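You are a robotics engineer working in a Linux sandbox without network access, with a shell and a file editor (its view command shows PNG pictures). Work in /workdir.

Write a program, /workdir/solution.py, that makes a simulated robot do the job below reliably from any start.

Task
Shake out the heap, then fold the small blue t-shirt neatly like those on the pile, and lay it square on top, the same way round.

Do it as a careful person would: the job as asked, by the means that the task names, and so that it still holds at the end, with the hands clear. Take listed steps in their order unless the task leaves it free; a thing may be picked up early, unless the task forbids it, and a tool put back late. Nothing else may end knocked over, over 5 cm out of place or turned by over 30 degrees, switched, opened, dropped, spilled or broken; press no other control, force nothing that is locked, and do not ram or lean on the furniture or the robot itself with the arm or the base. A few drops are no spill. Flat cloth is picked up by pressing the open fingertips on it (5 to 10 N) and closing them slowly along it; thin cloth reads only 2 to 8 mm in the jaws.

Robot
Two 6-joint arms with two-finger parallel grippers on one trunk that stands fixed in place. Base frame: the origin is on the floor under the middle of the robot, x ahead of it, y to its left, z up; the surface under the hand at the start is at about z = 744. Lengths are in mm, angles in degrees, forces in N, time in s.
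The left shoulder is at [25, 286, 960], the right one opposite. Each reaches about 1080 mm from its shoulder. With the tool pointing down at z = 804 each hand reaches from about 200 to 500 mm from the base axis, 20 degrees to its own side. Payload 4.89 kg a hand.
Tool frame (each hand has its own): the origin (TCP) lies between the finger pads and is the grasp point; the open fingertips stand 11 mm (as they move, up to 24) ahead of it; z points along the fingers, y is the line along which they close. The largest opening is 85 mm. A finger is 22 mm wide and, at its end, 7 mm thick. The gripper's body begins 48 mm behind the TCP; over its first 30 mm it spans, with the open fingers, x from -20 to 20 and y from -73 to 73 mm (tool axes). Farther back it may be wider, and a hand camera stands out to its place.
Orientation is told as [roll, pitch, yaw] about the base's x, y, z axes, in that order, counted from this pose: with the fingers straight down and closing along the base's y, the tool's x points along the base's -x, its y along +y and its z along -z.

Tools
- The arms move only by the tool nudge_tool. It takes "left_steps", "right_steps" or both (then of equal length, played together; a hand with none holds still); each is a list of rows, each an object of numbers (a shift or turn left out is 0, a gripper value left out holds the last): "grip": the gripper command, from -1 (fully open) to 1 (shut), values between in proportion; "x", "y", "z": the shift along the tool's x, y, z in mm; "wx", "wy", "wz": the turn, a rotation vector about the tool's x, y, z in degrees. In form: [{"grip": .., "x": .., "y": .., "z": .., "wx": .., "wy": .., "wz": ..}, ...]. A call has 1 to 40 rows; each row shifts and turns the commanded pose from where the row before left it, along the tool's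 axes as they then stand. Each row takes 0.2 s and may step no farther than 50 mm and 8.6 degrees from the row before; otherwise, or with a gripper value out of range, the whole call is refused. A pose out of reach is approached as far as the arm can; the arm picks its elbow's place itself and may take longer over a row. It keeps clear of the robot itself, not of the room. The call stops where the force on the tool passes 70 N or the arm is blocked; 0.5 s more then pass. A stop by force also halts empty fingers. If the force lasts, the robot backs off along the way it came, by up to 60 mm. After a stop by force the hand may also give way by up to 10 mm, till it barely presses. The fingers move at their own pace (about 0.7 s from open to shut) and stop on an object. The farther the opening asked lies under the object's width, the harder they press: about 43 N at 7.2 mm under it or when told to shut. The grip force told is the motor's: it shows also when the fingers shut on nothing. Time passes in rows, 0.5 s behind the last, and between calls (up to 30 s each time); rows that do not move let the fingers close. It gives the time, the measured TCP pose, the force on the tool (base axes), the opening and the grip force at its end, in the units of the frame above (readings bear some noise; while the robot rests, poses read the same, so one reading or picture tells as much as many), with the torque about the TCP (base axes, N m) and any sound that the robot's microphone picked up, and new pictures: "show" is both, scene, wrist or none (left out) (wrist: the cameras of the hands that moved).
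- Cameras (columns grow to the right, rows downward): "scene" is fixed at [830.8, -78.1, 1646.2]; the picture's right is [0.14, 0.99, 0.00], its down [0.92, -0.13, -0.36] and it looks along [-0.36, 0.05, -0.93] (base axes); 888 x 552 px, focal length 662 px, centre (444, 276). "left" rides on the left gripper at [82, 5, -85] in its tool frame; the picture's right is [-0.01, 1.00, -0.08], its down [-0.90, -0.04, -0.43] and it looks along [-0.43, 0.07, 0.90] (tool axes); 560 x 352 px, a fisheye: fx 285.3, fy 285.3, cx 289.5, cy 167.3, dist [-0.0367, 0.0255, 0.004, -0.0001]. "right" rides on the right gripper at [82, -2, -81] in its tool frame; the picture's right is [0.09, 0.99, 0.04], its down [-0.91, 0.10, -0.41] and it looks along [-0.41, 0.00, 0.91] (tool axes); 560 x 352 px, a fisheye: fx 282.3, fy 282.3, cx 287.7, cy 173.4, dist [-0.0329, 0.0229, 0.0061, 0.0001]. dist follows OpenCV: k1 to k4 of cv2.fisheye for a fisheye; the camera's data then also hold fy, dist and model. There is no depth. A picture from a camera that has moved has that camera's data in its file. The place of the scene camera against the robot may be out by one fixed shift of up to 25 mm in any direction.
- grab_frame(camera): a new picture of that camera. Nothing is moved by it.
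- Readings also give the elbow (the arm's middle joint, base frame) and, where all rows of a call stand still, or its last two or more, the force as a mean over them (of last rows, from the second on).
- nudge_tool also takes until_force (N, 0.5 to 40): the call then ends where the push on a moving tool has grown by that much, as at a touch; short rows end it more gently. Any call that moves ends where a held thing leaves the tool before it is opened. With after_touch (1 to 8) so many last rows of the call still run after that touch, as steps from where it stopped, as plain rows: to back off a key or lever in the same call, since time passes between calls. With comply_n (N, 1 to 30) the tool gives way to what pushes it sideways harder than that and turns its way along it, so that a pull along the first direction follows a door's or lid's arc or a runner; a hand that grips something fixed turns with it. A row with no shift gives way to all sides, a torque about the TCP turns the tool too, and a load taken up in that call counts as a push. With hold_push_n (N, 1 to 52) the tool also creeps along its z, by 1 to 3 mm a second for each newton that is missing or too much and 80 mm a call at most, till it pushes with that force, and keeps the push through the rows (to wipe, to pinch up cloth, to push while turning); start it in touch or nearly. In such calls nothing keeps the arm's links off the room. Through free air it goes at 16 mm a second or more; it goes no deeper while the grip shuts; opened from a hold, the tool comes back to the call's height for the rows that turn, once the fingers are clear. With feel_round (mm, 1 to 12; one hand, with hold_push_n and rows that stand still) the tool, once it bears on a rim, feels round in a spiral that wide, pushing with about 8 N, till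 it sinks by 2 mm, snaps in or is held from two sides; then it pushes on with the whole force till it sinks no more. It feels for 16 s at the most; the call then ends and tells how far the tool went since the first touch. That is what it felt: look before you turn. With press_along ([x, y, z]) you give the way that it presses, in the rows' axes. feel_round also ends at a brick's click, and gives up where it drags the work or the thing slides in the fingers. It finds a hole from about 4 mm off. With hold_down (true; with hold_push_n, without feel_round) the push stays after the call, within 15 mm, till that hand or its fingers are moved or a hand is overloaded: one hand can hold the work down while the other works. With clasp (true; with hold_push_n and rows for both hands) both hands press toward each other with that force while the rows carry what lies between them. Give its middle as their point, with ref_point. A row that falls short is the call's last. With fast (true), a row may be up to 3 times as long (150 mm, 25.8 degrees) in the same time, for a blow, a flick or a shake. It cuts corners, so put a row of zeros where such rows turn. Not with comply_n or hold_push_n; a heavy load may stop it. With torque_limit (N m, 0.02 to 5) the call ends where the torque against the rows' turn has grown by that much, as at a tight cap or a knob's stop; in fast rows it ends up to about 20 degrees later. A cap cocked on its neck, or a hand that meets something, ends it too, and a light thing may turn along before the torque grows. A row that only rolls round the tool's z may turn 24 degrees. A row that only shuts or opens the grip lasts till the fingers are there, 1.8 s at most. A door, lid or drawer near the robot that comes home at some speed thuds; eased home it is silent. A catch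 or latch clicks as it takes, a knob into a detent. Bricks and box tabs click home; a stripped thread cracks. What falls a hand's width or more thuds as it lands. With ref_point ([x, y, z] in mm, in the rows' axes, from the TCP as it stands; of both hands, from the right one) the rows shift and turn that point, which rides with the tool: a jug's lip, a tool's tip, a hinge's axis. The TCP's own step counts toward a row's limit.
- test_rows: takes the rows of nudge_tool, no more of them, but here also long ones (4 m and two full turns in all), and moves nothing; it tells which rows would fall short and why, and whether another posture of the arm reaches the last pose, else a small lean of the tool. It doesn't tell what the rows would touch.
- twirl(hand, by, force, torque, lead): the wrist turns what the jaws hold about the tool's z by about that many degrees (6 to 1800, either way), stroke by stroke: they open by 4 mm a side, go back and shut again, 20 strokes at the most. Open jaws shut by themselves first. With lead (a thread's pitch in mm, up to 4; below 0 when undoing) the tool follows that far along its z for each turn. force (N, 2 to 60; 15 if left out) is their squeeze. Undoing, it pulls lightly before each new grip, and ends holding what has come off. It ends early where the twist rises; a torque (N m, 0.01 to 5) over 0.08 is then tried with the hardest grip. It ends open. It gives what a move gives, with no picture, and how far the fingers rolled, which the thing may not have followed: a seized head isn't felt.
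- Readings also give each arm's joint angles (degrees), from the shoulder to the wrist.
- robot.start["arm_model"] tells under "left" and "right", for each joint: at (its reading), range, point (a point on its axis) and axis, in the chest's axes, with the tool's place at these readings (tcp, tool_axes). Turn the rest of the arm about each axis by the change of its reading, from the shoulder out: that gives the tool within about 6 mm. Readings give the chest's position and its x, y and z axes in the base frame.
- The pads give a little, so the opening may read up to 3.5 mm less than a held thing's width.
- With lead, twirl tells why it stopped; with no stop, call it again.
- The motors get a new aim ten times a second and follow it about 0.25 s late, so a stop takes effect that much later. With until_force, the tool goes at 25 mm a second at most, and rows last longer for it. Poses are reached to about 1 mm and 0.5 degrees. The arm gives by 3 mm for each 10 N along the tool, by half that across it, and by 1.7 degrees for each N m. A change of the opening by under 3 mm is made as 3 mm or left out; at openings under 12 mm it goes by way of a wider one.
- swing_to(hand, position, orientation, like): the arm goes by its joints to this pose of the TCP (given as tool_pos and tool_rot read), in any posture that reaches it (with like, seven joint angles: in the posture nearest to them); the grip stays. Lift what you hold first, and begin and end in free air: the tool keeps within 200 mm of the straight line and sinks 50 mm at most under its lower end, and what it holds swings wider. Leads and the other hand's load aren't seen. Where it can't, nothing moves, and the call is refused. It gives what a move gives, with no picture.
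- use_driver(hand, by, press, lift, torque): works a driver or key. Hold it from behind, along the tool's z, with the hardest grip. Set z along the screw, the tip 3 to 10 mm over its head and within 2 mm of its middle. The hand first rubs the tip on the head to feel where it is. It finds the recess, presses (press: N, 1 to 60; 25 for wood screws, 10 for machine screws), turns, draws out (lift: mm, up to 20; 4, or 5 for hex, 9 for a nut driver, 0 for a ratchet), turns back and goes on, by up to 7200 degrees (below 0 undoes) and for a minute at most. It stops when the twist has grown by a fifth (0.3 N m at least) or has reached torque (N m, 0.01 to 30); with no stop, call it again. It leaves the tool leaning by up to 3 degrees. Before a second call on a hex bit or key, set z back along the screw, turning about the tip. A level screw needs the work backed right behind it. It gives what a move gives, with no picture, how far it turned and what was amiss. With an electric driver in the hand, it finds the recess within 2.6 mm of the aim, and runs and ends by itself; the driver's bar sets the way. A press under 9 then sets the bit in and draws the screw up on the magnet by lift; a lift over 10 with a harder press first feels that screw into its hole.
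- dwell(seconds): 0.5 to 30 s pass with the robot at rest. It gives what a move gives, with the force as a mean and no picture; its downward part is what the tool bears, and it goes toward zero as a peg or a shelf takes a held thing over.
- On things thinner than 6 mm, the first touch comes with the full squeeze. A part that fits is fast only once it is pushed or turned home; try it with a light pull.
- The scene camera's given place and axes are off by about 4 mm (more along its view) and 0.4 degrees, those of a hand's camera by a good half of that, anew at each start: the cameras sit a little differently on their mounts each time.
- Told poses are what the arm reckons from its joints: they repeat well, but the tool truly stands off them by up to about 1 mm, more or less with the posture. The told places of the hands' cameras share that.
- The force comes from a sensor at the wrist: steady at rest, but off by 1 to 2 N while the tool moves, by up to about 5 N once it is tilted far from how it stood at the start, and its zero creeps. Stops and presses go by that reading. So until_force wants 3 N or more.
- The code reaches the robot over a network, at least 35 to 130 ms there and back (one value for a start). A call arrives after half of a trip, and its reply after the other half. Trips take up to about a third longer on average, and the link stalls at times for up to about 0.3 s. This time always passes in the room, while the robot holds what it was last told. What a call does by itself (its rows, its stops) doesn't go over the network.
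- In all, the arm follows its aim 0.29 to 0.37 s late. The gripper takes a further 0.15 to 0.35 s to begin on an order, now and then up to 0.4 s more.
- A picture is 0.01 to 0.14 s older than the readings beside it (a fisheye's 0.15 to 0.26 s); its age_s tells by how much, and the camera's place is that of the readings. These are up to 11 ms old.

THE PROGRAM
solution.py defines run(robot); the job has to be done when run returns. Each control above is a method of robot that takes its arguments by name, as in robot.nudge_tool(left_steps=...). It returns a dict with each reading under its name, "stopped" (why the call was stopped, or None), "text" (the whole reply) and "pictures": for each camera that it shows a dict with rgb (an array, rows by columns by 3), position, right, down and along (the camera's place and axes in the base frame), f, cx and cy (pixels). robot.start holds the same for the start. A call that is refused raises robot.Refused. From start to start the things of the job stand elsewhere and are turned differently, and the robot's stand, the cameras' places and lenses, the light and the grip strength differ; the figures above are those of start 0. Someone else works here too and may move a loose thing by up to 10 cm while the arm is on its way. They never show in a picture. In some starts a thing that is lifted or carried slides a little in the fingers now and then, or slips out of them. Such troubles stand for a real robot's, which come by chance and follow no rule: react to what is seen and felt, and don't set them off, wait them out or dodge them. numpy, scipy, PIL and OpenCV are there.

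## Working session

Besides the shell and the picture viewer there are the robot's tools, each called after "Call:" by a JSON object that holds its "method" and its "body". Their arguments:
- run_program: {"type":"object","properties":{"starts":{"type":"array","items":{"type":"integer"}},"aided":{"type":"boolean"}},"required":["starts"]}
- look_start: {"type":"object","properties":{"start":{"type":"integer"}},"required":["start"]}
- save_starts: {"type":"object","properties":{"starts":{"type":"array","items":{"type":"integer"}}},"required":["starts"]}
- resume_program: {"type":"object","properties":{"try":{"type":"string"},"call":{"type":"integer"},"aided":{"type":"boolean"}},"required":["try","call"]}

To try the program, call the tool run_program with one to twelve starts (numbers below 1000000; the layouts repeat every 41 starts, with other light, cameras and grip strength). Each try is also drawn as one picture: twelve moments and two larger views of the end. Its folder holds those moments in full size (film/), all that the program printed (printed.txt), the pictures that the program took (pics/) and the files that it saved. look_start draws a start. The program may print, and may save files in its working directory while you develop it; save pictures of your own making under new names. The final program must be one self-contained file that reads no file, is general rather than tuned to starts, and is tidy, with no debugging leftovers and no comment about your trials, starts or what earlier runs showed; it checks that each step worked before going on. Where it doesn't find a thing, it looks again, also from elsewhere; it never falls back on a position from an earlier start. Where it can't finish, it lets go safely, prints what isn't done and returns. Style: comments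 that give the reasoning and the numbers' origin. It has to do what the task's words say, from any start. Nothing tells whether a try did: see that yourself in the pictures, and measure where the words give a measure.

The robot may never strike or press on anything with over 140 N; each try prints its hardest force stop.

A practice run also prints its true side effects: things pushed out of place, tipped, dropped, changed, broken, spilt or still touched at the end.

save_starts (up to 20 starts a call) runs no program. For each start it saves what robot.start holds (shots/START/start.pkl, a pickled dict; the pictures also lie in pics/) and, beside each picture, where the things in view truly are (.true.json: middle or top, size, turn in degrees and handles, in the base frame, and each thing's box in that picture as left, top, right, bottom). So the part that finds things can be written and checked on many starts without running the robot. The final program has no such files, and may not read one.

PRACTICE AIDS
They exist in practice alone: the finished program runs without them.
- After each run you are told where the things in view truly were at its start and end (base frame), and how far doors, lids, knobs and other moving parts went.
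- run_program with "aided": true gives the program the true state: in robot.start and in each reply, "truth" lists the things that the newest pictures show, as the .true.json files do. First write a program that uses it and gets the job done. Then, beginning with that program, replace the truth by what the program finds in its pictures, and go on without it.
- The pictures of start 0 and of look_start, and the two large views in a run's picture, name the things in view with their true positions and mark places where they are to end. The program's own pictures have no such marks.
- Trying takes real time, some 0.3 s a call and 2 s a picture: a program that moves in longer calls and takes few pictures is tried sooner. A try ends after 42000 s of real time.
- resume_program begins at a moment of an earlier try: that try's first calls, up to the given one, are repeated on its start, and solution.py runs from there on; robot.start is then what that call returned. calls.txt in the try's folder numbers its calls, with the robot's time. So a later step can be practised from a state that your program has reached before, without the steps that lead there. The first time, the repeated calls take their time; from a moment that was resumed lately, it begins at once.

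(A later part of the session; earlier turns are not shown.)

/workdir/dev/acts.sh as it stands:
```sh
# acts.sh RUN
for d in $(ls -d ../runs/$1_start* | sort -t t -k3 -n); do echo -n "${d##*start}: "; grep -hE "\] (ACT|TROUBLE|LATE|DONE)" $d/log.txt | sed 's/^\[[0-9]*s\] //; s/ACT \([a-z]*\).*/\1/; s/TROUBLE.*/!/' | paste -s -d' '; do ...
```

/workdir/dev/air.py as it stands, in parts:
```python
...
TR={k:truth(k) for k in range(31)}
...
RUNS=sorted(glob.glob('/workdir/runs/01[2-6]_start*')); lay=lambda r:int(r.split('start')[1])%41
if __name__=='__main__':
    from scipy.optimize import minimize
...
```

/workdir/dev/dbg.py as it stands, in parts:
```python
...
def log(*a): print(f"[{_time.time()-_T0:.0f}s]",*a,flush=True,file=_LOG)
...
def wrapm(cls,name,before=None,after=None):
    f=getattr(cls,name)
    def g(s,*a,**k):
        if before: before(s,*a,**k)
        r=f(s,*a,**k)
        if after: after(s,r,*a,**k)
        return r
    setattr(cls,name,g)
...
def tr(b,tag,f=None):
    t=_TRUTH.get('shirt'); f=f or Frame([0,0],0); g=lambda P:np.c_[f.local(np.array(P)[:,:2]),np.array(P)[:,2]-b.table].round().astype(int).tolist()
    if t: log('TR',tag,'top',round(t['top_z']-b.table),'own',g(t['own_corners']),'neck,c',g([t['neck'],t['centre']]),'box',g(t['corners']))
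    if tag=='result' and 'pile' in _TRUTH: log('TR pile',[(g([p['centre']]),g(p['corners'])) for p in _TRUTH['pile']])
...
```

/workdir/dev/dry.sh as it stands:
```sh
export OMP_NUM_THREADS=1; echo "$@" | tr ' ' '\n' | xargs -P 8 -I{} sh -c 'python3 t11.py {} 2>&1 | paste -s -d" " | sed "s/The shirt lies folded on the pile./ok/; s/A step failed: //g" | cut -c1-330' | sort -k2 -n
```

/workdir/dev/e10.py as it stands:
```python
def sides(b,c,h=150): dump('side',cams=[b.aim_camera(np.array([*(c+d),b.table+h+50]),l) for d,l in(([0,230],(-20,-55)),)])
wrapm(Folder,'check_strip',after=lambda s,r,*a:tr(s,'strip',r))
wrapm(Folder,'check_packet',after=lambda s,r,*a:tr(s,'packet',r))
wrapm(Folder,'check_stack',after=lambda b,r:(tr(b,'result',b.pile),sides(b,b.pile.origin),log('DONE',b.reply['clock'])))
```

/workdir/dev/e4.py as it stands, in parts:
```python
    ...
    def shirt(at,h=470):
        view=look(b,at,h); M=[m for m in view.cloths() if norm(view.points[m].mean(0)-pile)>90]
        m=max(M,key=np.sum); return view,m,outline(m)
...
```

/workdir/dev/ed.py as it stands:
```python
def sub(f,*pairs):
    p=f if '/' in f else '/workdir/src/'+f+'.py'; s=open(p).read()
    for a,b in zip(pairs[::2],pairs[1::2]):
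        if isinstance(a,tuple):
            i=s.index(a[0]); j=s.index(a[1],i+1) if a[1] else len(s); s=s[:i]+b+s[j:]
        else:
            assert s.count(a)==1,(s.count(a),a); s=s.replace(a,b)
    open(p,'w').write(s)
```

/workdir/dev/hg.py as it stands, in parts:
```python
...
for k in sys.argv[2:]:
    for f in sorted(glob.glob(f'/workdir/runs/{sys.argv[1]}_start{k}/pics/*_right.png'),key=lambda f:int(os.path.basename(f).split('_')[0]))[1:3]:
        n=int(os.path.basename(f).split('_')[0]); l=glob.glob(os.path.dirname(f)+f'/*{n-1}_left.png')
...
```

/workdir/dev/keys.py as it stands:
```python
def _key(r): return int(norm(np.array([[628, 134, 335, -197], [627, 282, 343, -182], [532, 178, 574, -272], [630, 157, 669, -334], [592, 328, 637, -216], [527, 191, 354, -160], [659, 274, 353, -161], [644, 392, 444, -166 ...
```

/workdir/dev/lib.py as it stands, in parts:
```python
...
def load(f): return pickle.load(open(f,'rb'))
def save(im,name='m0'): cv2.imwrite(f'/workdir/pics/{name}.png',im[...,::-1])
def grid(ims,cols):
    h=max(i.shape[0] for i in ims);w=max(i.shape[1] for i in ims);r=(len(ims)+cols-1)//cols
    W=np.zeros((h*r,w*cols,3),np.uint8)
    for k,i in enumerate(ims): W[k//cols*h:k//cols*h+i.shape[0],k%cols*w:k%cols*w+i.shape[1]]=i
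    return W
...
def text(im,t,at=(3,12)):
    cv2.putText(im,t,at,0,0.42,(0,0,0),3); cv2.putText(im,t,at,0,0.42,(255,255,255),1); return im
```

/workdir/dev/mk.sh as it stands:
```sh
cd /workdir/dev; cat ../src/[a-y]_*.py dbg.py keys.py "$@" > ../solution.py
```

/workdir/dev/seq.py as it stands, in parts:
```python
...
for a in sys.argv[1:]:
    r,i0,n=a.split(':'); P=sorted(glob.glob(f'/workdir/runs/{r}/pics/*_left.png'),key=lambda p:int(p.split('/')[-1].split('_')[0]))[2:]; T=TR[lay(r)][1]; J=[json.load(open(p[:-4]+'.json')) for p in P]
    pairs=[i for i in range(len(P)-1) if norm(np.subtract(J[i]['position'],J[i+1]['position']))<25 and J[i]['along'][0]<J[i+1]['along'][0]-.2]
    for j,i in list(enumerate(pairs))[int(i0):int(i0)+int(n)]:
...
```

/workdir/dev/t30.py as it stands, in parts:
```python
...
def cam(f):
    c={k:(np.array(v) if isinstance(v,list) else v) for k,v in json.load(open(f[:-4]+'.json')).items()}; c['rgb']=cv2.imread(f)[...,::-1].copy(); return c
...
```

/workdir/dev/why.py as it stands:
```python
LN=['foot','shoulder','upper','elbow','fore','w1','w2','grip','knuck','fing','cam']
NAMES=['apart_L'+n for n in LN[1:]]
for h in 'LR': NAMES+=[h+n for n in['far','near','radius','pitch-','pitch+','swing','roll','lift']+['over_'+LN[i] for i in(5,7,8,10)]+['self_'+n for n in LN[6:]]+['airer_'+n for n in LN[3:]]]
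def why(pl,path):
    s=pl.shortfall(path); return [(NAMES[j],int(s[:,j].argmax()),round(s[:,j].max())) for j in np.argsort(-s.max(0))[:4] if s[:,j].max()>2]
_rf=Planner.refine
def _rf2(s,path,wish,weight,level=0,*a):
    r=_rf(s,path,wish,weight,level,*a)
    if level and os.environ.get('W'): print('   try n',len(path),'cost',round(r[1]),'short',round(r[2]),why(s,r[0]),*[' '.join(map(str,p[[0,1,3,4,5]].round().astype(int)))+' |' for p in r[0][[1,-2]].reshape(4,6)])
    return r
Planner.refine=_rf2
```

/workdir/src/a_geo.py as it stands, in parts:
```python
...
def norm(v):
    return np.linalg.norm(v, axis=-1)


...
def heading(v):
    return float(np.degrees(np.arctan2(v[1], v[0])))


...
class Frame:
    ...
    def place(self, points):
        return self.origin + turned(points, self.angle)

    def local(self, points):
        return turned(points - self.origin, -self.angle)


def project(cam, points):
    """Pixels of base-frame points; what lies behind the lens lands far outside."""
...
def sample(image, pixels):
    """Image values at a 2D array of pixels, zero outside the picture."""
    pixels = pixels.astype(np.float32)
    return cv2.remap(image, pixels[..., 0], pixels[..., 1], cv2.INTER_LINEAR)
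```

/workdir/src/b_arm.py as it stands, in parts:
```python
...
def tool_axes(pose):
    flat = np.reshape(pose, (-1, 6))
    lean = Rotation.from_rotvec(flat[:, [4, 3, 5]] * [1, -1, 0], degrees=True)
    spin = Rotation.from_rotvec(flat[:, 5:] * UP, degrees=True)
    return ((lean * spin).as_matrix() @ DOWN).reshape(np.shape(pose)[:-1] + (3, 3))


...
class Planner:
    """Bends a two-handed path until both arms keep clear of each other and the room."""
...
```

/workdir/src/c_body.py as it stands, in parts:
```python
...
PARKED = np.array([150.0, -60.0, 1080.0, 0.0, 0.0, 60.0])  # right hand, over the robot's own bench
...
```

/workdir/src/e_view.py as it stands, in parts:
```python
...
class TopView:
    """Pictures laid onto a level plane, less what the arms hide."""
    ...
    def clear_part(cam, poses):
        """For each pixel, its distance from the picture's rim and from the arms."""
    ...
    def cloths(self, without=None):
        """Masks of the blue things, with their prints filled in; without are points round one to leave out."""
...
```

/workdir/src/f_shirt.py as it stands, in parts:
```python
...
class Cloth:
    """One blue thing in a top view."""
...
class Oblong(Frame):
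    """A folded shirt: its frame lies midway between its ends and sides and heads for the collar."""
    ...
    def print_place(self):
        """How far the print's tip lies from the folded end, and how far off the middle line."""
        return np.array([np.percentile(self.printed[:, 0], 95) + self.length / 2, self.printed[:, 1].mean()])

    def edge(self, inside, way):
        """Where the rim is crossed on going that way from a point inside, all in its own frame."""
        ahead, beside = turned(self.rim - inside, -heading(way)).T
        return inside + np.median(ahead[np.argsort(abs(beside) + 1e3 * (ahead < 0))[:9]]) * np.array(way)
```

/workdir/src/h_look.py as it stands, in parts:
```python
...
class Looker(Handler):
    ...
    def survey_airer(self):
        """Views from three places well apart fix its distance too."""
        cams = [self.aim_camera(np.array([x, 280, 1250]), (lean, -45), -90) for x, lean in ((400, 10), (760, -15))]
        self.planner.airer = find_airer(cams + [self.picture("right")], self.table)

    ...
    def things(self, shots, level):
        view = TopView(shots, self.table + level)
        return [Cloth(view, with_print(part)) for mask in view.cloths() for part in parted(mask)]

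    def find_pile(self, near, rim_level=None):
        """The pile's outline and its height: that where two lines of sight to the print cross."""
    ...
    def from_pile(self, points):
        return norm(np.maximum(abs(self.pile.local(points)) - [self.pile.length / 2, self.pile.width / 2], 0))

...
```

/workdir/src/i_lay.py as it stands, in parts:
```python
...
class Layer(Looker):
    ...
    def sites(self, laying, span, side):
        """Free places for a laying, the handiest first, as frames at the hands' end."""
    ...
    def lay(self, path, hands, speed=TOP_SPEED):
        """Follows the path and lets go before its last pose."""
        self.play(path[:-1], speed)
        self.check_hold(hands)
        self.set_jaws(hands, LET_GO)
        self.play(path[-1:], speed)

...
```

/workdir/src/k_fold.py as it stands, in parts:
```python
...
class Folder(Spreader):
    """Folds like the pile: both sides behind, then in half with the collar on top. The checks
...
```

View /workdir/pics/m0.png

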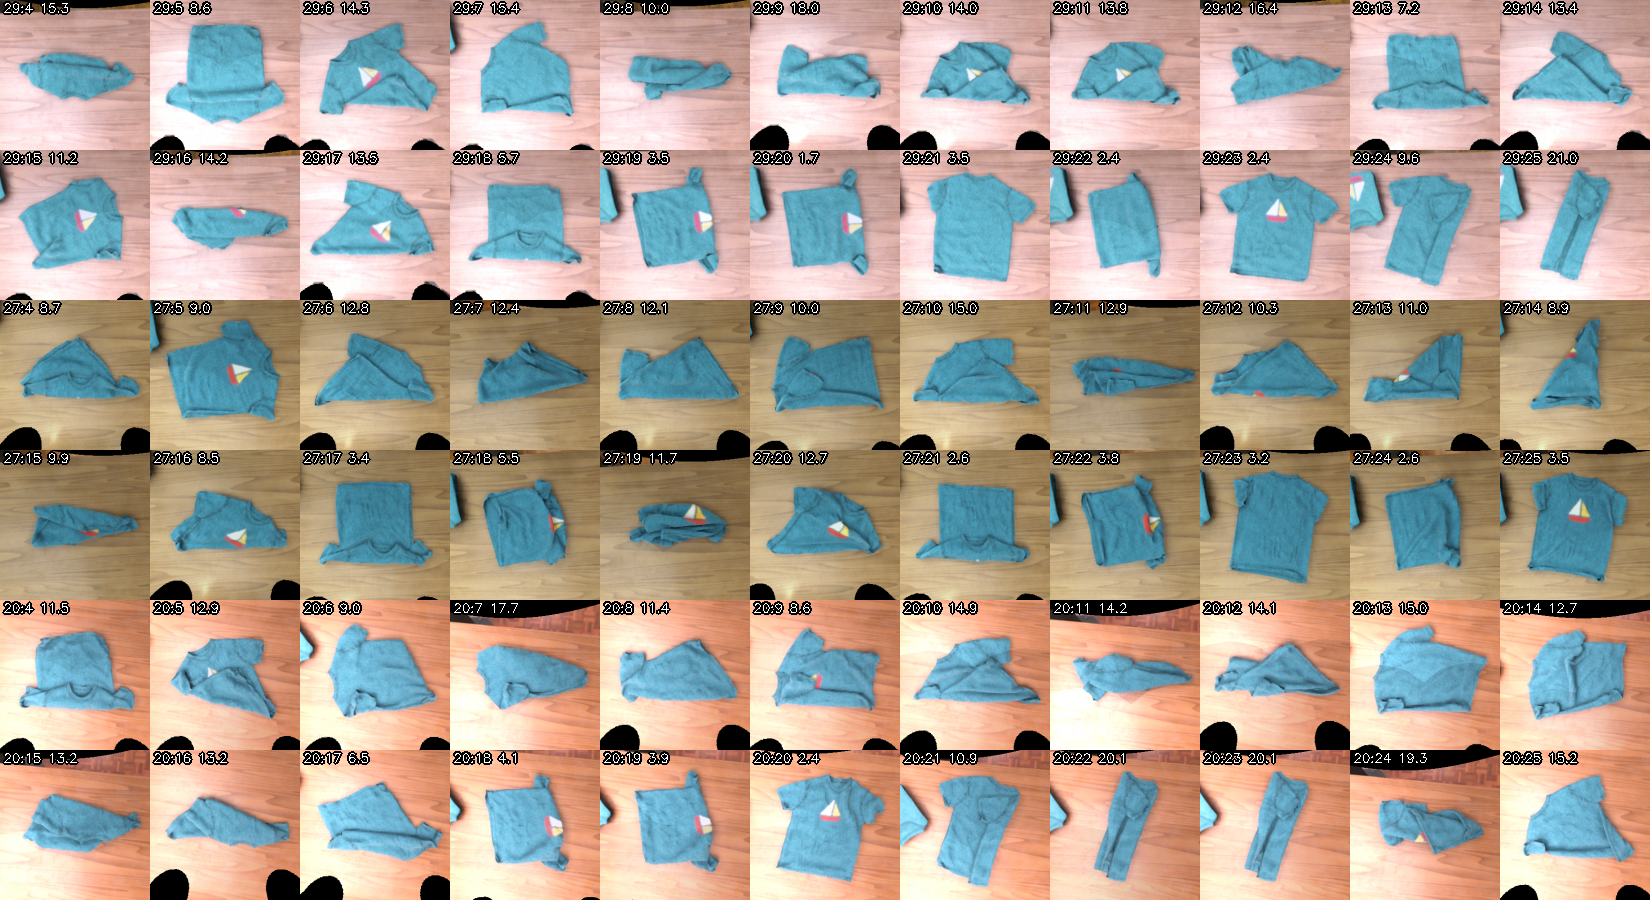

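```bash
cd /workdir/dev; export OMP_NUM_THREADS=1; cat > end.py <<'E'
"""end.py RUN k..: final stack upright with the first outline of the pile (green) and 25 mm round it (yellow)"""
from air import *
def looks(r):
    P=sorted(glob.glob(f'/workdir/runs/{r}/pics/*_left.png'),key=lambda p:int(p.split('/')[-1].split('_')[0]))[1:]; J=[json.load(open(p[:-4]+'.json')) for p in P]
    return [P[i:i+2] for i in range(len(P)-1) if norm(np.subtract(J[i]['position'],J[i+1]['position']))<40 and J[i]['along'][0]<J[i+1]['along'][0]-.2]
def shots(pair):
    sh=[]
    for p,lean in zip(pair,(-24,4)):
        c=cam(p); q=np.array([0,0,0,lean,0,0.]); q[:3]=c['position']-tool_axes(q)@[80,0,-107]; sh.append((c,np.array([q,PARKED])))
    return sh
def upright(sh,fr,z,r=150,n=260):
    mm=2*r/n; g=np.moveaxis(np.indices((n,n)),0,-1)*mm-r; P=np.dstack([fr.place(g),np.full((n,n),z)]); best=np.zeros((n,n)); im=np.zeros((n,n,3),np.uint8)
    for c,poses in sh:
        p=project(c,P); q=sample(TopView.clear_part(c,poses),p); im[q>best]=sample(c['rgb'],p)[q>best]; best=np.maximum(best,q*4)
    return im
def job(r):
    L=looks(r); b=Folder.__new__(Folder); b.planner=Planner(TR[lay(r)][1]); Q=[]; b.shots=lambda *a:shots(Q.pop(0))
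    i=next(i for i,p in enumerate(L) if cam(p[0])['position'][2]-b.table<470); Q+=L[i:i+2]; b.pile,b.pile_top=b.find_pile(cam(L[i+1][0])['position'][:2]); return b,L,Q
if __name__=='__main__':
  ims=[]
  for k in sys.argv[2:]:
    r=f'{sys.argv[1]}_start{k}'; b,L,Q=job(r); Q+=L[-2:]; st,top=b.find_pile(b.pile.origin,b.pile_top+15); rim=b.pile.local(st.place(st.rim))
    bey=np.array([b.pile.rim.min(0)-rim.min(0),rim.max(0)-b.pile.rim.max(0)]); pr=b.pile.local(st.place(st.printed.mean(0)))-b.pile.printed.mean(0)
    print(k,'beyond (fold, right, collar, left)',bey.ravel().round().astype(int),'print',pr.round().astype(int),'turn',round(st.angle-b.pile.angle),'tops',round(b.pile_top),round(top))
    im=upright(shots(L[-1]),b.pile,b.table+b.pile_top+15); cv2.polylines(im,[((b.pile.rim[:,::-1]+150)/300*260).astype(np.int32)],True,(0,255,0),1); ims.append(text(im,k))
  exec(os.environ.get('X',''))
  save(grid(ims,min(len(ims),7)))
E
X="
for k in (25,27):
    b,L,Q=job(f'016_start{k}')
    for i,p in enumerate(L):
        if abs(cam(p[0])['position'][2]-b.table-380)<9:
            sh=shots(p); C=min(b.things(sh,18),key=lambda c:norm(c.middle-sh[0][0]['position'][:2])); o=Oblong(C,heading(C.middle-C.printed.mean(0))); f=(o.print_place()-b.pile.print_place())[0]; print(k,i,round(f),round(o.length),end='; ')
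            if f<-12: ims.append(text(upright(sh,o,b.table+18),f'{k}:{i} front {f:.0f}'))
" python3 end.py 016 20 22 23 24 25 26 27 28 29 30; grep -ho "front=[-0-9]*" ../runs/01[45]_start*/log.txt | cut -d= -f2 | sort -n | paste -s -d' '
```

```text
20 beyond (fold, right, collar, left) [-1  2 17 -5] print [-12   4] turn -3 tops 33 71
22 beyond (fold, right, collar, left) [ 3  5  2 -7] print [ 1 -4] turn -1 tops 37 72
23 beyond (fold, right, collar, left) [ 1 10  3  6] print [-3 -2] turn -2 tops 36 67
24 beyond (fold, right, collar, left) [-4 12  1  6] print [-6  7] turn -2 tops 35 69
25 beyond (fold, right, collar, left) [-3 -5 16  2] print [-13   2] turn -1 tops 35 70
26 beyond (fold, right, collar, left) [ 1 -3 11  2] print [-17   4] turn 0 tops 36 70
27 beyond (fold, right, collar, left) [ 1 -2 -2 12] print [-5  1] turn 2 tops 46 79
28 beyond (fold, right, collar, left) [-1  3 -2  2] print [-3  2] turn -2 tops 34 65
29 beyond (fold, right, collar, left) [ 2  3  4 -3] print [0 4] turn -3 tops 33 74
30 beyond (fold, right, collar, left) [ 3  3 -1 -4] print [-1 -7] turn -1 tops 40 72
25 14 -18 202; 25 24 -8 210; 27 29 -20 202; 27 44 -10 217; 27 47 -16 215; 27 59 -1 211; -13 -11 -11 -8 -8 -8 -7 -4 -3 -3 -2 -2 -1 -1 -1 -0 1 2 3 4 5 6 7 7 8 9 10 10 11 13
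```

View /workdir/pics/m0.png

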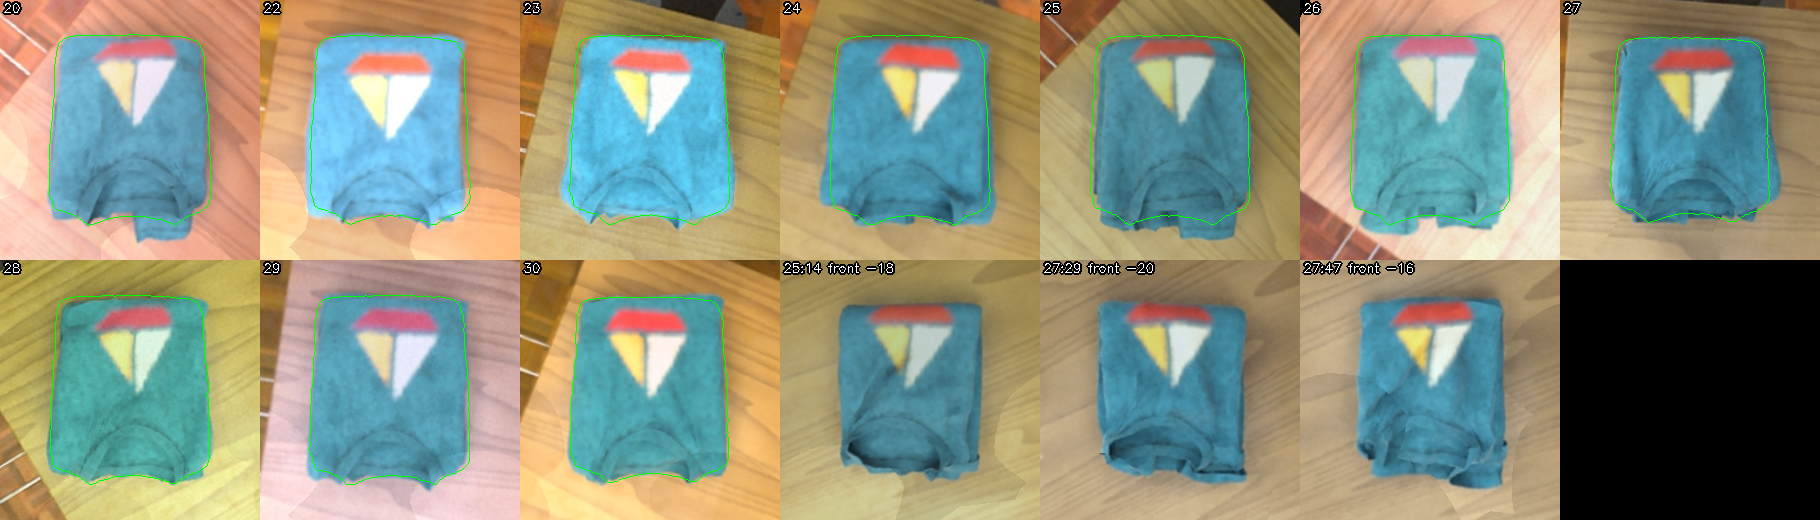

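```bash
cd /workdir/dev; export OMP_NUM_THREADS=1; cat > t33.py <<'E'
from end import *
D=[]; ims=[]
for r in sorted(glob.glob('/workdir/runs/%s_start*'%sys.argv[1])):
    r=r.split('/')[-1]
    try: b,L,Q=job(r)
    except Exception: continue
    for i,p in enumerate(L):
        if abs(json.load(open(p[0][:-4]+'.json'))['position'][2]-b.table-380)<9:
          try:
            sh=shots(p); C=min(b.things(sh,18),key=lambda c:norm(c.middle-sh[0][0]['position'][:2])); o=Oblong(C,heading(C.middle-C.printed.mean(0))); f=(o.print_place()-b.pile.print_place())[0]
            s0=shots(L[i-1]); v=TopView(s0,b.table+10); S=Oblong(Cloth(v,max(v.cloths(),key=np.sum)),o.angle+180)
            if S.length<400: continue
            lanes=np.array([[0,-1],[0,1]])*(S.width/2-18); g=[S.length/2-S.edge(l,[1,0])[0] for l in lanes]; h=[S.length/2+S.edge(l,[-1,0])[0] for l in lanes]
            fold=S.local(o.place([-o.length/2,0]))[0]+S.length/2; far=S.local(o.place([o.length/2,0]))[0]+S.length/2
            D.append([int(r[:3]),int(r[9:]),f,S.length,S.width,*g,*h,fold,far,o.length,b.pile.print_place()[0],b.pile.length])
          except Exception as e: pass
D=np.array(D); np.save('/tmp/D.npy',D); np.set_printoptions(precision=2,suppress=True,linewidth=160)
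print('front len wid gR gL hR hL fold far plen pileprint pilelen')
for k in np.unique(D[:,0]): print(k,(D[:,0]==k).sum(),D[D[:,0]==k,2:].mean(0).round(),D[D[:,0]==k,2:].std(0).round())
print(np.corrcoef(D[:,2:].T)[0])
E
python3 t33.py '01[456]'
```

```text
front len wid gR gL hR hL fold far plen pileprint pilelen
14.0 18 [  1. 439. 165.  11.   7.   3.   2. 199.  -9. 210.  94. 217.] [7. 3. 4. 1. 3. 2. 3. 6. 9. 7. 1. 1.]
15.0 12 [ -1. 433. 161.   9.   7.   5.   6. 198. -12. 212.  94. 220.] [ 8.  3.  5.  4.  3.  4.  8.  5. 10.  7.  1.  2.]
16.0 13 [ -5. 435. 159.  10.   6.   2.   7. 202.  -4. 207.  94. 217.] [8. 7. 4. 2. 3. 3. 7. 6. 5. 7. 1. 2.]
[ 1.    0.41  0.2   0.18 -0.17  0.   -0.39 -0.62 -0.53  0.25  0.3   0.02]
```

```bash
cd /workdir/dev; export OMP_NUM_THREADS=1; cat > /tmp/ed6.py <<'E'
from ed import sub
sub('j_spread','''                fits = misfit < 7.5 and toward''','''                # A shirt that shows under two thirds of its area may have a fold that looks like the hem.
                fits = misfit < (12 if shirt.area > 90000 else 7) and toward''','for _ in range(16):','for _ in range(24):')
sub('k_fold','''        hem = np.mean([strip.edge(lane, [-1, 0])[0] for lane in lanes])
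        goals = np.c_[hem + strip.length / 2 - grips[:, 0], grips[:, 1]]
''','''        goals = grips * [-1, 1] - [10, 0]  # the collar ends that far past the hem, so that no hem sticks out
''','front=(front, -14, 22)','front=(front, -7, 22)','along=(along, -20, 20)','along=(along, -11, 20)',
'''less what the camera may be out by."""''','''less what the camera may be out by. A print that lies
        toward the folded end means a short top half, with the hem sticking out under it."""''')
sub('i_lay','''    def sites(self, laying, span, side):
        """Free places for a laying, the handiest first, as frames at the hands' end."""''','''    def sites(self, laying, span, side, gap):
        """Places for a laying with that gap to the pile, the handiest first, as frames at the hands' end."""''',
'self.from_pile(ground) > 45','self.from_pile(ground) > gap',
'''        for site in itertools.islice(self.sites(laying, span or apart, side), 6):
''','''        # Where the pile leaves too little room within reach, the cloth may lie a finger's width from it.
        for site in (site for gap, count in ((45, 6), (22, 3))
                     for site in itertools.islice(self.sites(laying, span or apart, side, gap), count)):
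''')
E
PYTHONPATH=. python3 /tmp/ed6.py; sh mk.sh e10.py; show(){ awk '/first/{f=1} !f{next} /try/{if($5<b||b==""){b=$5;l=$0}; next} {if(l)print l; l="";b=""; print}' | tr -d "'(),"| cut -c1-210; }; W=1 SH=-9,7 python3 t11.py 21 | show;  W=1 python3 t11.py 30 | show
```

```text
fold_first_side
   try n 19 cost 207 short 1 [] 715 373 5 -1 -10 | 337 437 -8 1 170 | 750 435 -7 -26 -20 | 390 565 7 30 160 |
fold_second_side
   try n 13 cost 172 short 0 [] 669 236 0 0 -20 | 360 260 0 0 -20 | 707 343 -10 -28 -20 | 456 529 10 26 -20 |
fold_in_half
   try n 13 cost 796 short 17 [apart_Lshoulder 1 7 Rover_cam 1 7] 373 564 3 -2 -90 | 332 449 -3 44 -90 | 747 430 -25 10 -90 | 705 315 36 -5 -90 |
stack
   try n 23 cost 504 short 7 [apart_Lcam 1 7 Rairer_cam 13 4 Rairer_w1 10 2] 580 495 18 -25 -110 | 536 371 24 -8 70 | 326 155 62 8 -61 | 393 42 27 29 121 |
The shirt lies folded on the pile.
draw 2 rough 102 swap 195 hem 326 272 swap 973 953 1003 1025 997 1101 963 1006 974 hem 469 449 548 561 549 676 469 449 548 first None None None None None None 212 second 176 half None None 904 carry 665 510 []
fold_first_side
   try n 19 cost 197 short 1 [] 715 333 3 -1 -10 | 337 397 -7 1 170 | 756 364 -14 -26 -30 | 424 556 7 31 150 |
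fold_second_side
   try n 13 cost 154 short 0 [] 642 184 0 0 -29 | 340 260 1 -1 -29 | 698 286 -14 -25 -29 | 478 508 8 23 -29 |
fold_in_half
   try n 13 cost 831 short 14 [apart_Lshoulder 1 7 Rover_cam 1 7 apart_Lcam 1 4] 407 556 4 13 -99 | 347 449 7 44 -99 | 752 362 -10 13 -100 | 692 255 40 -15 -100 |
stack
   try n 23 cost 473 short 4 [apart_Lcam 1 4 Rairer_cam 10 3] 598 454 19 -29 -99 | 533 338 23 -11 61 | 278 137 -12 -25 -46 | 323 12 29 23 110 |
The shirt lies folded on the pile.
draw 2 rough 99 swap 184 hem 324 260 swap 952 979 953 984 965 976 952 955 953 hem 467 454 597 522 781 595 419 506 542 first 203 second 158 half None None 961 carry 517 695 []
```

```bash
cd /workdir/dev; cat > e14.py <<'E'
ATTEMPTS=4
wrapm(Folder,'survey_airer',after=lambda b,r:log('AIRER',b.planner.airer.origin,round(b.planner.airer.angle,1)))
def fini(b,r): tr(b,'result',b.pile); log('DONE',b.reply['clock']); b.survey_airer()
wrapm(Folder,'check_stack',after=fini)
E
sh mk.sh e14.py; sh dry.sh 26
```

```text
--- 26 ok draw 2 rough 3 swap 7 hem 9 swap 9 hem 9 first 51 second 31 half 83 carry 69 71 []
```

Call:
{"method": "run_program", "body": {"starts": [21,62,103,144,71,112,61,67,90,220], "aided": true}}

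```text
start 21: the program ran to its end; ended at 598 s after 325 calls; force stops 0; side effects: none; picture: runs/021_start21/film.png
truly, at the start (base frame, mm): small blue t-shirt middle [787.0, 131.0, 765.0], its own corners (two of the hem, then the upper outer ends) [[836.0, 89.0, 758.0], [860.0, 142.0, 737.0], [730.0, 234.0, 739.0], [865.0, 108.0, 737.0]], the middle of its top edge [773.0, 126.0, 739.0], 20% lying open; guest towel middle [456.0, -314.0, 955.0], its own corners [[459.0, -166.0, 847.0], [431.0, -452.0, 852.0], [453.0, -451.0, 853.0], [480.0, -174.0, 858.0]], 7% lying open; hand towel middle [710.0, -384.0, 935.0], its own corners [[723.0, -244.0, 807.0], [688.0, -521.0, 813.0], [699.0, -515.0, 814.0], [729.0, -249.0, 818.0]], 6% lying open; wash cloth middle [644.0, -233.0, 767.0], its own corners [[651.0, -136.0, 704.0], [616.0, -323.0, 710.0], [654.0, -324.0, 714.0], [660.0, -136.0, 720.0]], 12% lying open; folded small t-shirt middle [449.0, 136.0, 766.0]; folded small t-shirt middle [447.0, 128.0, 746.0]
truly, at the end (base frame, mm): small blue t-shirt middle [435.0, 138.0, 789.0], its own corners (two of the hem, then the upper outer ends) [[512.0, 232.0, 783.0], [534.0, 181.0, 792.0], [468.0, 141.0, 790.0], [485.0, 113.0, 795.0]], the middle of its top edge [521.0, 189.0, 791.0], 25% lying open; guest towel middle [453.0, -311.0, 955.0], its own corners [[455.0, -162.0, 843.0], [434.0, -451.0, 849.0], [450.0, -451.0, 855.0], [475.0, -167.0, 861.0]], 6% lying open
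A step failed: a hand fell short of its aim.
The shirt lies folded on the pile.

start 62: the program ran to its end; ended at 787 s after 417 calls; force stops 0; side effects: none; picture: runs/021_start62/film.png
truly, at the start (base frame, mm): small blue t-shirt middle [787.0, 131.0, 765.0], its own corners (two of the hem, then the upper outer ends) [[836.0, 89.0, 758.0], [860.0, 142.0, 737.0], [730.0, 234.0, 739.0], [865.0, 108.0, 737.0]], the middle of its top edge [773.0, 126.0, 739.0], 20% lying open; guest towel middle [456.0, -314.0, 955.0], its own corners [[459.0, -166.0, 847.0], [431.0, -452.0, 852.0], [453.0, -451.0, 853.0], [480.0, -174.0, 858.0]], 7% lying open; hand towel middle [710.0, -384.0, 935.0], its own corners [[723.0, -244.0, 807.0], [688.0, -521.0, 813.0], [699.0, -515.0, 814.0], [729.0, -249.0, 818.0]], 6% lying open; folded small t-shirt middle [449.0, 136.0, 766.0]; wash cloth middle [644.0, -233.0, 767.0], its own corners [[651.0, -136.0, 704.0], [616.0, -323.0, 710.0], [654.0, -324.0, 714.0], [660.0, -136.0, 720.0]], 12% lying open; folded small t-shirt middle [447.0, 128.0, 746.0]; face flannel middle [782.0, -477.0, 1229.0], its own corners [[793.0, -353.0, 1161.0], [753.0, -597.0, 1164.0], [781.0, -597.0, 1168.0], [804.0, -355.0, 1170.0]], 11% lying open
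truly, at the end (base frame, mm): small blue t-shirt middle [442.0, 136.0, 792.0], its own corners (two of the hem, then the upper outer ends) [[526.0, 219.0, 802.0], [532.0, 170.0, 802.0], [447.0, 103.0, 786.0], [484.0, 92.0, 792.0]], the middle of its top edge [517.0, 178.0, 805.0], 23% lying open; guest towel middle [457.0, -315.0, 955.0], its own corners [[462.0, -166.0, 845.0], [434.0, -454.0, 851.0], [452.0, -453.0, 853.0], [481.0, -173.0, 859.0]], 6% lying open
A step failed: the first fold is uneven (side 69).
The shirt lies folded on the pile.

start 103: the program ran to its end; ended at 20 s after 16 calls; force stops 4, the hardest at 131 N; side effects: airer was pushed out of place; hand towel was pushed out of place; face flannel was pushed out of place; guest towel was pushed out of place; wash cloth was pushed out of place; airer is still touched; picture: runs/021_start103/film.png
truly, at the start (base frame, mm): small blue t-shirt middle [787.0, 131.0, 765.0], its own corners (two of the hem, then the upper outer ends) [[836.0, 89.0, 758.0], [860.0, 142.0, 737.0], [730.0, 234.0, 739.0], [865.0, 108.0, 737.0]], the middle of its top edge [773.0, 126.0, 739.0], 20% lying open; guest towel middle [456.0, -314.0, 955.0], its own corners [[459.0, -166.0, 847.0], [431.0, -452.0, 852.0], [453.0, -451.0, 853.0], [480.0, -174.0, 858.0]], 7% lying open; hand towel middle [710.0, -384.0, 935.0], its own corners [[723.0, -244.0, 807.0], [688.0, -521.0, 813.0], [699.0, -515.0, 814.0], [729.0, -249.0, 818.0]], 6% lying open; wash cloth middle [644.0, -233.0, 767.0], its own corners [[651.0, -136.0, 704.0], [616.0, -323.0, 710.0], [654.0, -324.0, 714.0], [660.0, -136.0, 720.0]], 12% lying open; folded small t-shirt middle [449.0, 136.0, 766.0]; folded small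 t-shirt middle [447.0, 128.0, 746.0]; face flannel middle [782.0, -477.0, 1229.0], its own corners [[793.0, -353.0, 1161.0], [753.0, -597.0, 1164.0], [781.0, -597.0, 1168.0], [804.0, -355.0, 1170.0]], 11% lying open
truly, at the end (base frame, mm): small blue t-shirt middle [787.0, 131.0, 765.0], its own corners (two of the hem, then the upper outer ends) [[836.0, 89.0, 758.0], [860.0, 142.0, 737.0], [730.0, 234.0, 739.0], [865.0, 108.0, 737.0]], the middle of its top edge [773.0, 126.0, 739.0], 20% lying open; guest towel middle [229.0, -284.0, 966.0], its own corners [[246.0, -133.0, 855.0], [194.0, -421.0, 854.0], [210.0, -425.0, 866.0], [265.0, -137.0, 876.0]], 6% lying open
A step failed: stopped in row 13 (right hand): the force on the tool passed its limit at 131 N (the readings are from after the stop); the commanded pose is now the measured one.
A step failed: stopped in row 4 (right hand): the force on the tool passed its limit at 112 N (the readings are from after the stop); the commanded pose is now the measured one.
A step failed: stopped in row 3 (right hand): the force on the tool passed its limit at 87 N (the readings are from after the stop); the commanded pose is now the measured one.
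A step failed: stopped in row 3 (right hand): the force on the tool passed its limit at 86 N (the readings are from after the stop); the commanded pose is now the measured one.
Not done: the shirt does not lie neatly folded on the pile.

start 144: the program ran to its end; ended at 819 s after 466 calls; force stops 0; side effects: none; picture: runs/021_start144/film.png
truly, at the start (base frame, mm): small blue t-shirt middle [787.0, 131.0, 765.0], its own corners (two of the hem, then the upper outer ends) [[836.0, 89.0, 758.0], [860.0, 142.0, 737.0], [730.0, 234.0, 739.0], [865.0, 108.0, 737.0]], the middle of its top edge [773.0, 126.0, 739.0], 20% lying open; guest towel middle [456.0, -314.0, 955.0], its own corners [[459.0, -166.0, 847.0], [431.0, -452.0, 852.0], [453.0, -451.0, 853.0], [480.0, -174.0, 858.0]], 7% lying open; hand towel middle [710.0, -384.0, 935.0], its own corners [[723.0, -244.0, 807.0], [688.0, -521.0, 813.0], [699.0, -515.0, 814.0], [729.0, -249.0, 818.0]], 6% lying open; wash cloth middle [644.0, -233.0, 767.0], its own corners [[651.0, -136.0, 704.0], [616.0, -323.0, 710.0], [654.0, -324.0, 714.0], [660.0, -136.0, 720.0]], 12% lying open
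truly, at the end (base frame, mm): small blue t-shirt middle [443.0, 135.0, 789.0], its own corners (two of the hem, then the upper outer ends) [[527.0, 213.0, 780.0], [517.0, 169.0, 805.0], [453.0, 177.0, 785.0], [504.0, 112.0, 798.0]], the middle of its top edge [530.0, 176.0, 809.0], 26% lying open; guest towel middle [456.0, -314.0, 955.0], its own corners [[459.0, -167.0, 847.0], [431.0, -453.0, 851.0], [454.0, -451.0, 853.0], [480.0, -174.0, 858.0]], 7% lying open
A step failed: the shirt is not square on the pile (overhang 25).
The shirt lies folded on the pile.

start 71: the program ran to its end; ended at 694 s after 377 calls; force stops 0; side effects: none; picture: runs/021_start71/film.png
truly, at the start (base frame, mm): small blue t-shirt middle [759.0, 170.0, 765.0], its own corners (two of the hem, then the upper outer ends) [[723.0, 141.0, 735.0], [772.0, 152.0, 771.0], [845.0, 100.0, 734.0], [661.0, 212.0, 734.0]], the middle of its top edge [830.0, 152.0, 739.0], 19% lying open; guest towel middle [448.0, -335.0, 952.0], its own corners [[441.0, -187.0, 845.0], [433.0, -474.0, 849.0], [454.0, -471.0, 850.0], [462.0, -193.0, 855.0]], 7% lying open; hand towel middle [706.0, -387.0, 932.0], its own corners [[709.0, -246.0, 805.0], [693.0, -525.0, 810.0], [704.0, -519.0, 811.0], [716.0, -251.0, 816.0]], 6% lying open; wash cloth middle [630.0, -241.0, 764.0], its own corners [[631.0, -144.0, 701.0], [608.0, -332.0, 707.0], [646.0, -332.0, 711.0], [639.0, -143.0, 717.0]], 12% lying open; face flannel middle [785.0, -476.0, 1226.0], its own corners [[787.0, -351.0, 1158.0], [764.0, -597.0, 1161.0], [791.0, -595.0, 1165.0], [798.0, -352.0, 1167.0]], 11% lying open; folded small t-shirt middle [388.0, 105.0, 763.0]; folded small t-shirt middle [385.0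, 97.0, 743.0]
truly, at the end (base frame, mm): small blue t-shirt middle [387.0, 102.0, 787.0], its own corners (two of the hem, then the upper outer ends) [[461.0, 146.0, 783.0], [473.0, 123.0, 787.0], [415.0, 141.0, 788.0], [427.0, 65.0, 789.0]], the middle of its top edge [485.0, 133.0, 775.0], 25% lying open; guest towel middle [448.0, -335.0, 952.0], its own corners [[441.0, -187.0, 845.0], [433.0, -474.0, 849.0], [454.0, -471.0, 850.0], [462.0, -193.0, 855.0]], 7% lying open; folded small t-shirt middle [387.0, 105.0, 762.0]
truly, parts that move: brown gift box right inner wall turns from 90 (shut) to 0 (open) degrees: 0 at the start, 0 to 0 on the way, 0 at the end
A step failed: a move was refused (row 1 steps farther than a row can; nothing moved).
A step failed: a move was refused (row 1 steps farther than a row can; nothing moved).
A step failed: a hand fell short of its aim.
The shirt lies folded on the pile.

start 112: the program ran to its end; ended at 3471 s after 1759 calls; force stops 0; side effects: none; picture: runs/021_start112/film.png
truly, at the start (base frame, mm): small blue t-shirt middle [759.0, 170.0, 765.0], its own corners (two of the hem, then the upper outer ends) [[723.0, 141.0, 735.0], [772.0, 152.0, 771.0], [845.0, 100.0, 734.0], [661.0, 212.0, 734.0]], the middle of its top edge [830.0, 152.0, 739.0], 19% lying open; hand towel middle [706.0, -387.0, 932.0], its own corners [[709.0, -246.0, 805.0], [693.0, -525.0, 810.0], [704.0, -519.0, 811.0], [716.0, -251.0, 816.0]], 6% lying open; guest towel middle [448.0, -335.0, 952.0], its own corners [[441.0, -187.0, 845.0], [433.0, -474.0, 849.0], [454.0, -471.0, 850.0], [462.0, -193.0, 855.0]], 7% lying open; face flannel middle [785.0, -476.0, 1226.0], its own corners [[787.0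, -351.0, 1158.0], [764.0, -597.0, 1161.0], [791.0, -595.0, 1165.0], [798.0, -352.0, 1167.0]], 11% lying open; wash cloth middle [630.0, -241.0, 764.0], its own corners [[631.0, -144.0, 701.0], [608.0, -332.0, 707.0], [646.0, -332.0, 711.0], [639.0, -143.0, 717.0]], 12% lying open; folded small t-shirt middle [388.0, 105.0, 763.0]; folded small t-shirt middle [385.0, 97.0, 743.0]
truly, at the end (base frame, mm): small blue t-shirt middle [380.0, 109.0, 786.0], its own corners (two of the hem, then the upper outer ends) [[439.0, 174.0, 778.0], [464.0, 126.0, 795.0], [398.0, 162.0, 796.0], [452.0, 88.0, 791.0]], the middle of its top edge [482.0, 133.0, 783.0], 27% lying open; guest towel middle [448.0, -335.0, 952.0], its own corners [[441.0, -187.0, 845.0], [433.0, -474.0, 849.0], [454.0, -471.0, 850.0], [462.0, -193.0, 855.0]], 7% lying open; folded small t-shirt middle [387.0, 105.0, 762.0]
truly, parts that move: brown gift box right inner wall turns from 90 (shut) to 0 (open) degrees: 0 at the start, 0 to 0 on the way, 0 at the end
A step failed: a hand fell short of its aim.
A step failed: a hand fell short of its aim.
A step failed: a move was refused (row 1 steps farther than a row can; nothing moved).
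A step failed: the shirt did not come to lie flat.
A step failed: the shirt is out of the two hands' reach.
A step failed: a hand fell short of its aim.
A step failed: the shirt is not square on the pile (wider 24).
A step failed: a hand fell short of its aim.
A step failed: a move was refused (row 1 steps farther than a row can; nothing moved).
A step failed: the shirt is out of the two hands' reach.
The shirt lies folded on the pile.

start 61: the program ran to its end; ended at 1277 s after 704 calls; force stops 0; side effects: none; picture: runs/021_start61/film.png
truly, at the start (base frame, mm): small blue t-shirt middle [752.0, 10.0, 783.0], its own corners (two of the hem, then the upper outer ends) [[741.0, -33.0, 750.0], [726.0, 19.0, 750.0], [753.0, 126.0, 749.0], [806.0, -34.0, 749.0]], the middle of its top edge [755.0, 40.0, 805.0], 19% lying open; folded small t-shirt middle [469.0, -52.0, 778.0]; folded small t-shirt middle [468.0, -60.0, 758.0]; guest towel middle [455.0, -493.0, 968.0], its own corners [[456.0, -345.0, 860.0], [432.0, -632.0, 864.0], [454.0, -630.0, 865.0], [476.0, -353.0, 870.0]], 7% lying open; wash cloth middle [641.0, -409.0, 780.0], its own corners [[647.0, -312.0, 716.0], [615.0, -499.0, 722.0], [653.0, -501.0, 726.0], [656.0, -312.0, 732.0]], 12% lying open
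truly, at the end (base frame, mm): small blue t-shirt middle [467.0, -56.0, 802.0], its own corners (two of the hem, then the upper outer ends) [[534.0, 7.0, 808.0], [543.0, -9.0, 804.0], [471.0, 1.0, 797.0], [533.0, -84.0, 804.0]], the middle of its top edge [560.0, -4.0, 794.0], 25% lying open
A step failed: the shirt is not square on the pile (overhang 19).
A step failed: the shirt is not square on the pile (overhang 18, wider 30).
The shirt lies folded on the pile.

start 67: the program ran to its end; ended at 1154 s after 621 calls; force stops 0; side effects: none; picture: runs/021_start67/film.png
truly, at the start (base frame, mm): small blue t-shirt middle [759.0, -111.0, 764.0], its own corners (two of the hem, then the upper outer ends) [[790.0, -117.0, 737.0], [825.0, -176.0, 737.0], [789.0, -160.0, 802.0], [717.0, -120.0, 736.0]], the middle of its top edge [731.0, -91.0, 777.0], 21% lying open; folded small t-shirt middle [417.0, -167.0, 765.0]; folded small t-shirt middle [409.0, -165.0, 745.0]; guest towel middle [463.0, -621.0, 955.0], its own corners [[450.0, -473.0, 847.0], [453.0, -760.0, 851.0], [474.0, -757.0, 852.0], [471.0, -479.0, 857.0]], 7% lying open; wash cloth middle [641.0, -520.0, 767.0], its own corners [[638.0, -423.0, 703.0], [623.0, -612.0, 709.0], [661.0, -610.0, 713.0], [647.0, -422.0, 719.0]], 12% lying open
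truly, at the end (base frame, mm): small blue t-shirt middle [416.0, -158.0, 787.0], its own corners (two of the hem, then the upper outer ends) [[489.0, -230.0, 791.0], [462.0, -258.0, 786.0], [483.0, -140.0, 785.0], [378.0, -218.0, 794.0]], the middle of its top edge [466.0, -250.0, 793.0], 25% lying open; folded small t-shirt middle [416.0, -165.0, 764.0]
A step failed: the shirt is not square on the pile (height 42).
A step failed: the folded shirt is not neat (aside -16).
The shirt lies folded on the pile.

start 90: the program ran to its end; ended at 874 s after 455 calls; force stops 0; side effects: none; picture: runs/021_start90/film.png
truly, at the start (base frame, mm): small blue t-shirt middle [735.0, 168.0, 773.0], its own corners (two of the hem, then the upper outer ends) [[801.0, 134.0, 739.0], [786.0, 168.0, 739.0], [735.0, 258.0, 739.0], [813.0, 170.0, 739.0]], the middle of its top edge [685.0, 207.0, 764.0], 17% lying open; guest towel middle [547.0, -389.0, 957.0], its own corners [[521.0, -242.0, 849.0], [549.0, -529.0, 853.0], [570.0, -523.0, 854.0], [543.0, -246.0, 859.0]], 7% lying open; folded small t-shirt middle [417.0, 64.0, 767.0]; folded small t-shirt middle [411.0, 59.0, 747.0]
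truly, at the end (base frame, mm): small blue t-shirt middle [411.0, 68.0, 793.0], its own corners (two of the hem, then the upper outer ends) [[499.0, 94.0, 782.0], [497.0, 36.0, 786.0], [430.0, 98.0, 790.0], [448.0, 16.0, 800.0]], the middle of its top edge [521.0, 66.0, 791.0], 26% lying open; folded small t-shirt middle [416.0, 64.0, 766.0]
A step failed: the folded shirt is not neat (front -7).
The shirt lies folded on the pile.

start 220: the program ran to its end; ended at 891 s after 470 calls; force stops 0; side effects: none; picture: runs/021_start220/film.png
truly, at the start (base frame, mm): small blue t-shirt middle [736.0, 107.0, 764.0], its own corners (two of the hem, then the upper outer ends) [[657.0, 103.0, 734.0], [729.0, 112.0, 734.0], [785.0, 9.0, 733.0], [681.0, 184.0, 733.0]], the middle of its top edge [819.0, 85.0, 737.0], 21% lying open; folded small t-shirt middle [474.0, 4.0, 762.0]; folded small t-shirt middle [476.0, -4.0, 742.0]; guest towel middle [482.0, -443.0, 951.0], its own corners [[469.0, -296.0, 843.0], [471.0, -583.0, 848.0], [493.0, -580.0, 849.0], [490.0, -301.0, 854.0]], 7% lying open; wash cloth middle [660.0, -343.0, 763.0], its own corners [[657.0, -246.0, 700.0], [641.0, -435.0, 706.0], [679.0, -433.0, 710.0], [665.0, -245.0, 716.0]], 12% lying open
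truly, at the end (base frame, mm): small blue t-shirt middle [472.0, 1.0, 783.0], its own corners (two of the hem, then the upper outer ends) [[485.0, 101.0, 784.0], [529.0, 63.0, 797.0], [468.0, 57.0, 780.0], [541.0, 11.0, 791.0]], the middle of its top edge [531.0, 83.0, 780.0], 27% lying open
A step failed: the shirt is not square on the pile (overhang 26, wider 34).
The shirt lies folded on the pile.
```

```bash
cd /workdir/dev; export OMP_NUM_THREADS=1; head -4 ../runs/021_start103/log.txt | cut -c1-170; for k in 21 62 103 144 71 112; do python3 -c "
import json; print($k,json.load(open('../runs/021_start$k/pics/000_right.json'))['position'],end=' ')"; grep -h AIRER ../runs/021_start$k/log.txt | sed 's/^\[[0-9]*s\] AIRER//' | paste -s; done; sh acts.sh 021 | sed 's/rough/r/g; s/draw/d/g; s/swap/s/g; s/hem/h/g; s/first/F/g; s/second/S/g; s/half/H/g; s/carry/C/g' | tr -d ' '; python3 - <<'E'
from air import *
print([(k,*TR[k][0].local(np.array(s['right_tool_pos'][:2])).round().astype(int).tolist(),round(s['right_tool_pos'][2]-TR[k][1])) for k in TR for s in [load(f'../shots/{k}/start.pkl')]])
E
```

```text
[1s]   clk 1.5 n=4  L [560.1, 400.6, 1150.3, 0.1, -0.1, -0.0] F[0.2, 0.6, -0.6] w85.1 
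[23s]   clk 4.6 n=15  R [234.5, 36.1, 1212.5, 0.9, -0.8, 45.6] F[2.1, -2.0, 1.9] w85.1 stopped in row 13 (right hand): the force on the tool passed its limit
[23s] TROUBLE stopped in row 13 (right hand): the force on the tool passed its limit at 131 N (the readings are from after the stop); the commanded pose is now the measur
  File "solution.py", line 1363, in run
21 [448.1, -166.7, 1195.0]  [603. -70.] -4.4	 [603. -70.] -4.4
62 [455.9, -163.9, 1190.0]  [613. -76.] -5.8	 [613. -76.] -5.8
103 [447.4, -201.3, 1191.0] 
144 [502.6, -159.7, 1190.2]  [613. -80.] -5.8	 [613. -80.] -5.8
71 [444.5, -201.4, 1192.2]  [593. -87.] -1.4	 [593. -87.] -1.4
112 [549.8, -241.6, 1189.7]  [586. -90.] -2.8	 [586. -90.] -2.1
21:drrrdr!drshFSHCDONE588.2
61:drshshFSHC!ddrrshFSHC!ddrrshshFSHCDONE1267.7
62:drshF!drrrshshFSHCDONE778.6
67:drrrshFSHC!ddrrshshFSH!ddrshFSHCDONE1145.9
71:drrrdr!dr!dr!shFSHCDONE684.5
90:drshshFSH!drrrdrrshFSHCDONE865.2
103:!!!!
112:drrrdr!drshshsh!shdr!drrrsh!drrshs!dr!drrrdrrrdrrshshFSHC!ddrrr!drrr!ddrrr!drshshFSHCDONE3461.4
144:drshFSHC!ddrrshFSHCDONE810.1
220:drrshFSHC!ddrrshshFSHCDONE882.3
[(0, -270, 41, 343), (1, -273, 20, 370), (2, -21, 6, 352), (3, 31, -100, 370), (4, 11, -49, 368), (5, -325, 67, 295), (6, -292, 15, 295), (7, -268, 19, 339), (8, -297, 6, 336), (9, -294, 29, 321), (10, -274, 73, 302), (11, -7, -30, 372), (12, 16, -129, 356), (13, -13, -58, 372), (14, -279, 26, 264), (15, -269, 11, 352), (16, 21, -99, 344), (17, -269, 38, 327), (18, 39, -69, 332), (19, -288, 48, 285), (20, -270, 49, 348), (21, -69, -101, 373), (22, -286, 62, 288), (23, -288, 40, 311), (24, -266, 50, 295), (25, -279, 79, 281), (26, -194, 110, 363), (27, -242, 120, 289), (28, -28, -2, 352), (29, -279, 51, 319), (30, 17, -122, 371)]
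```

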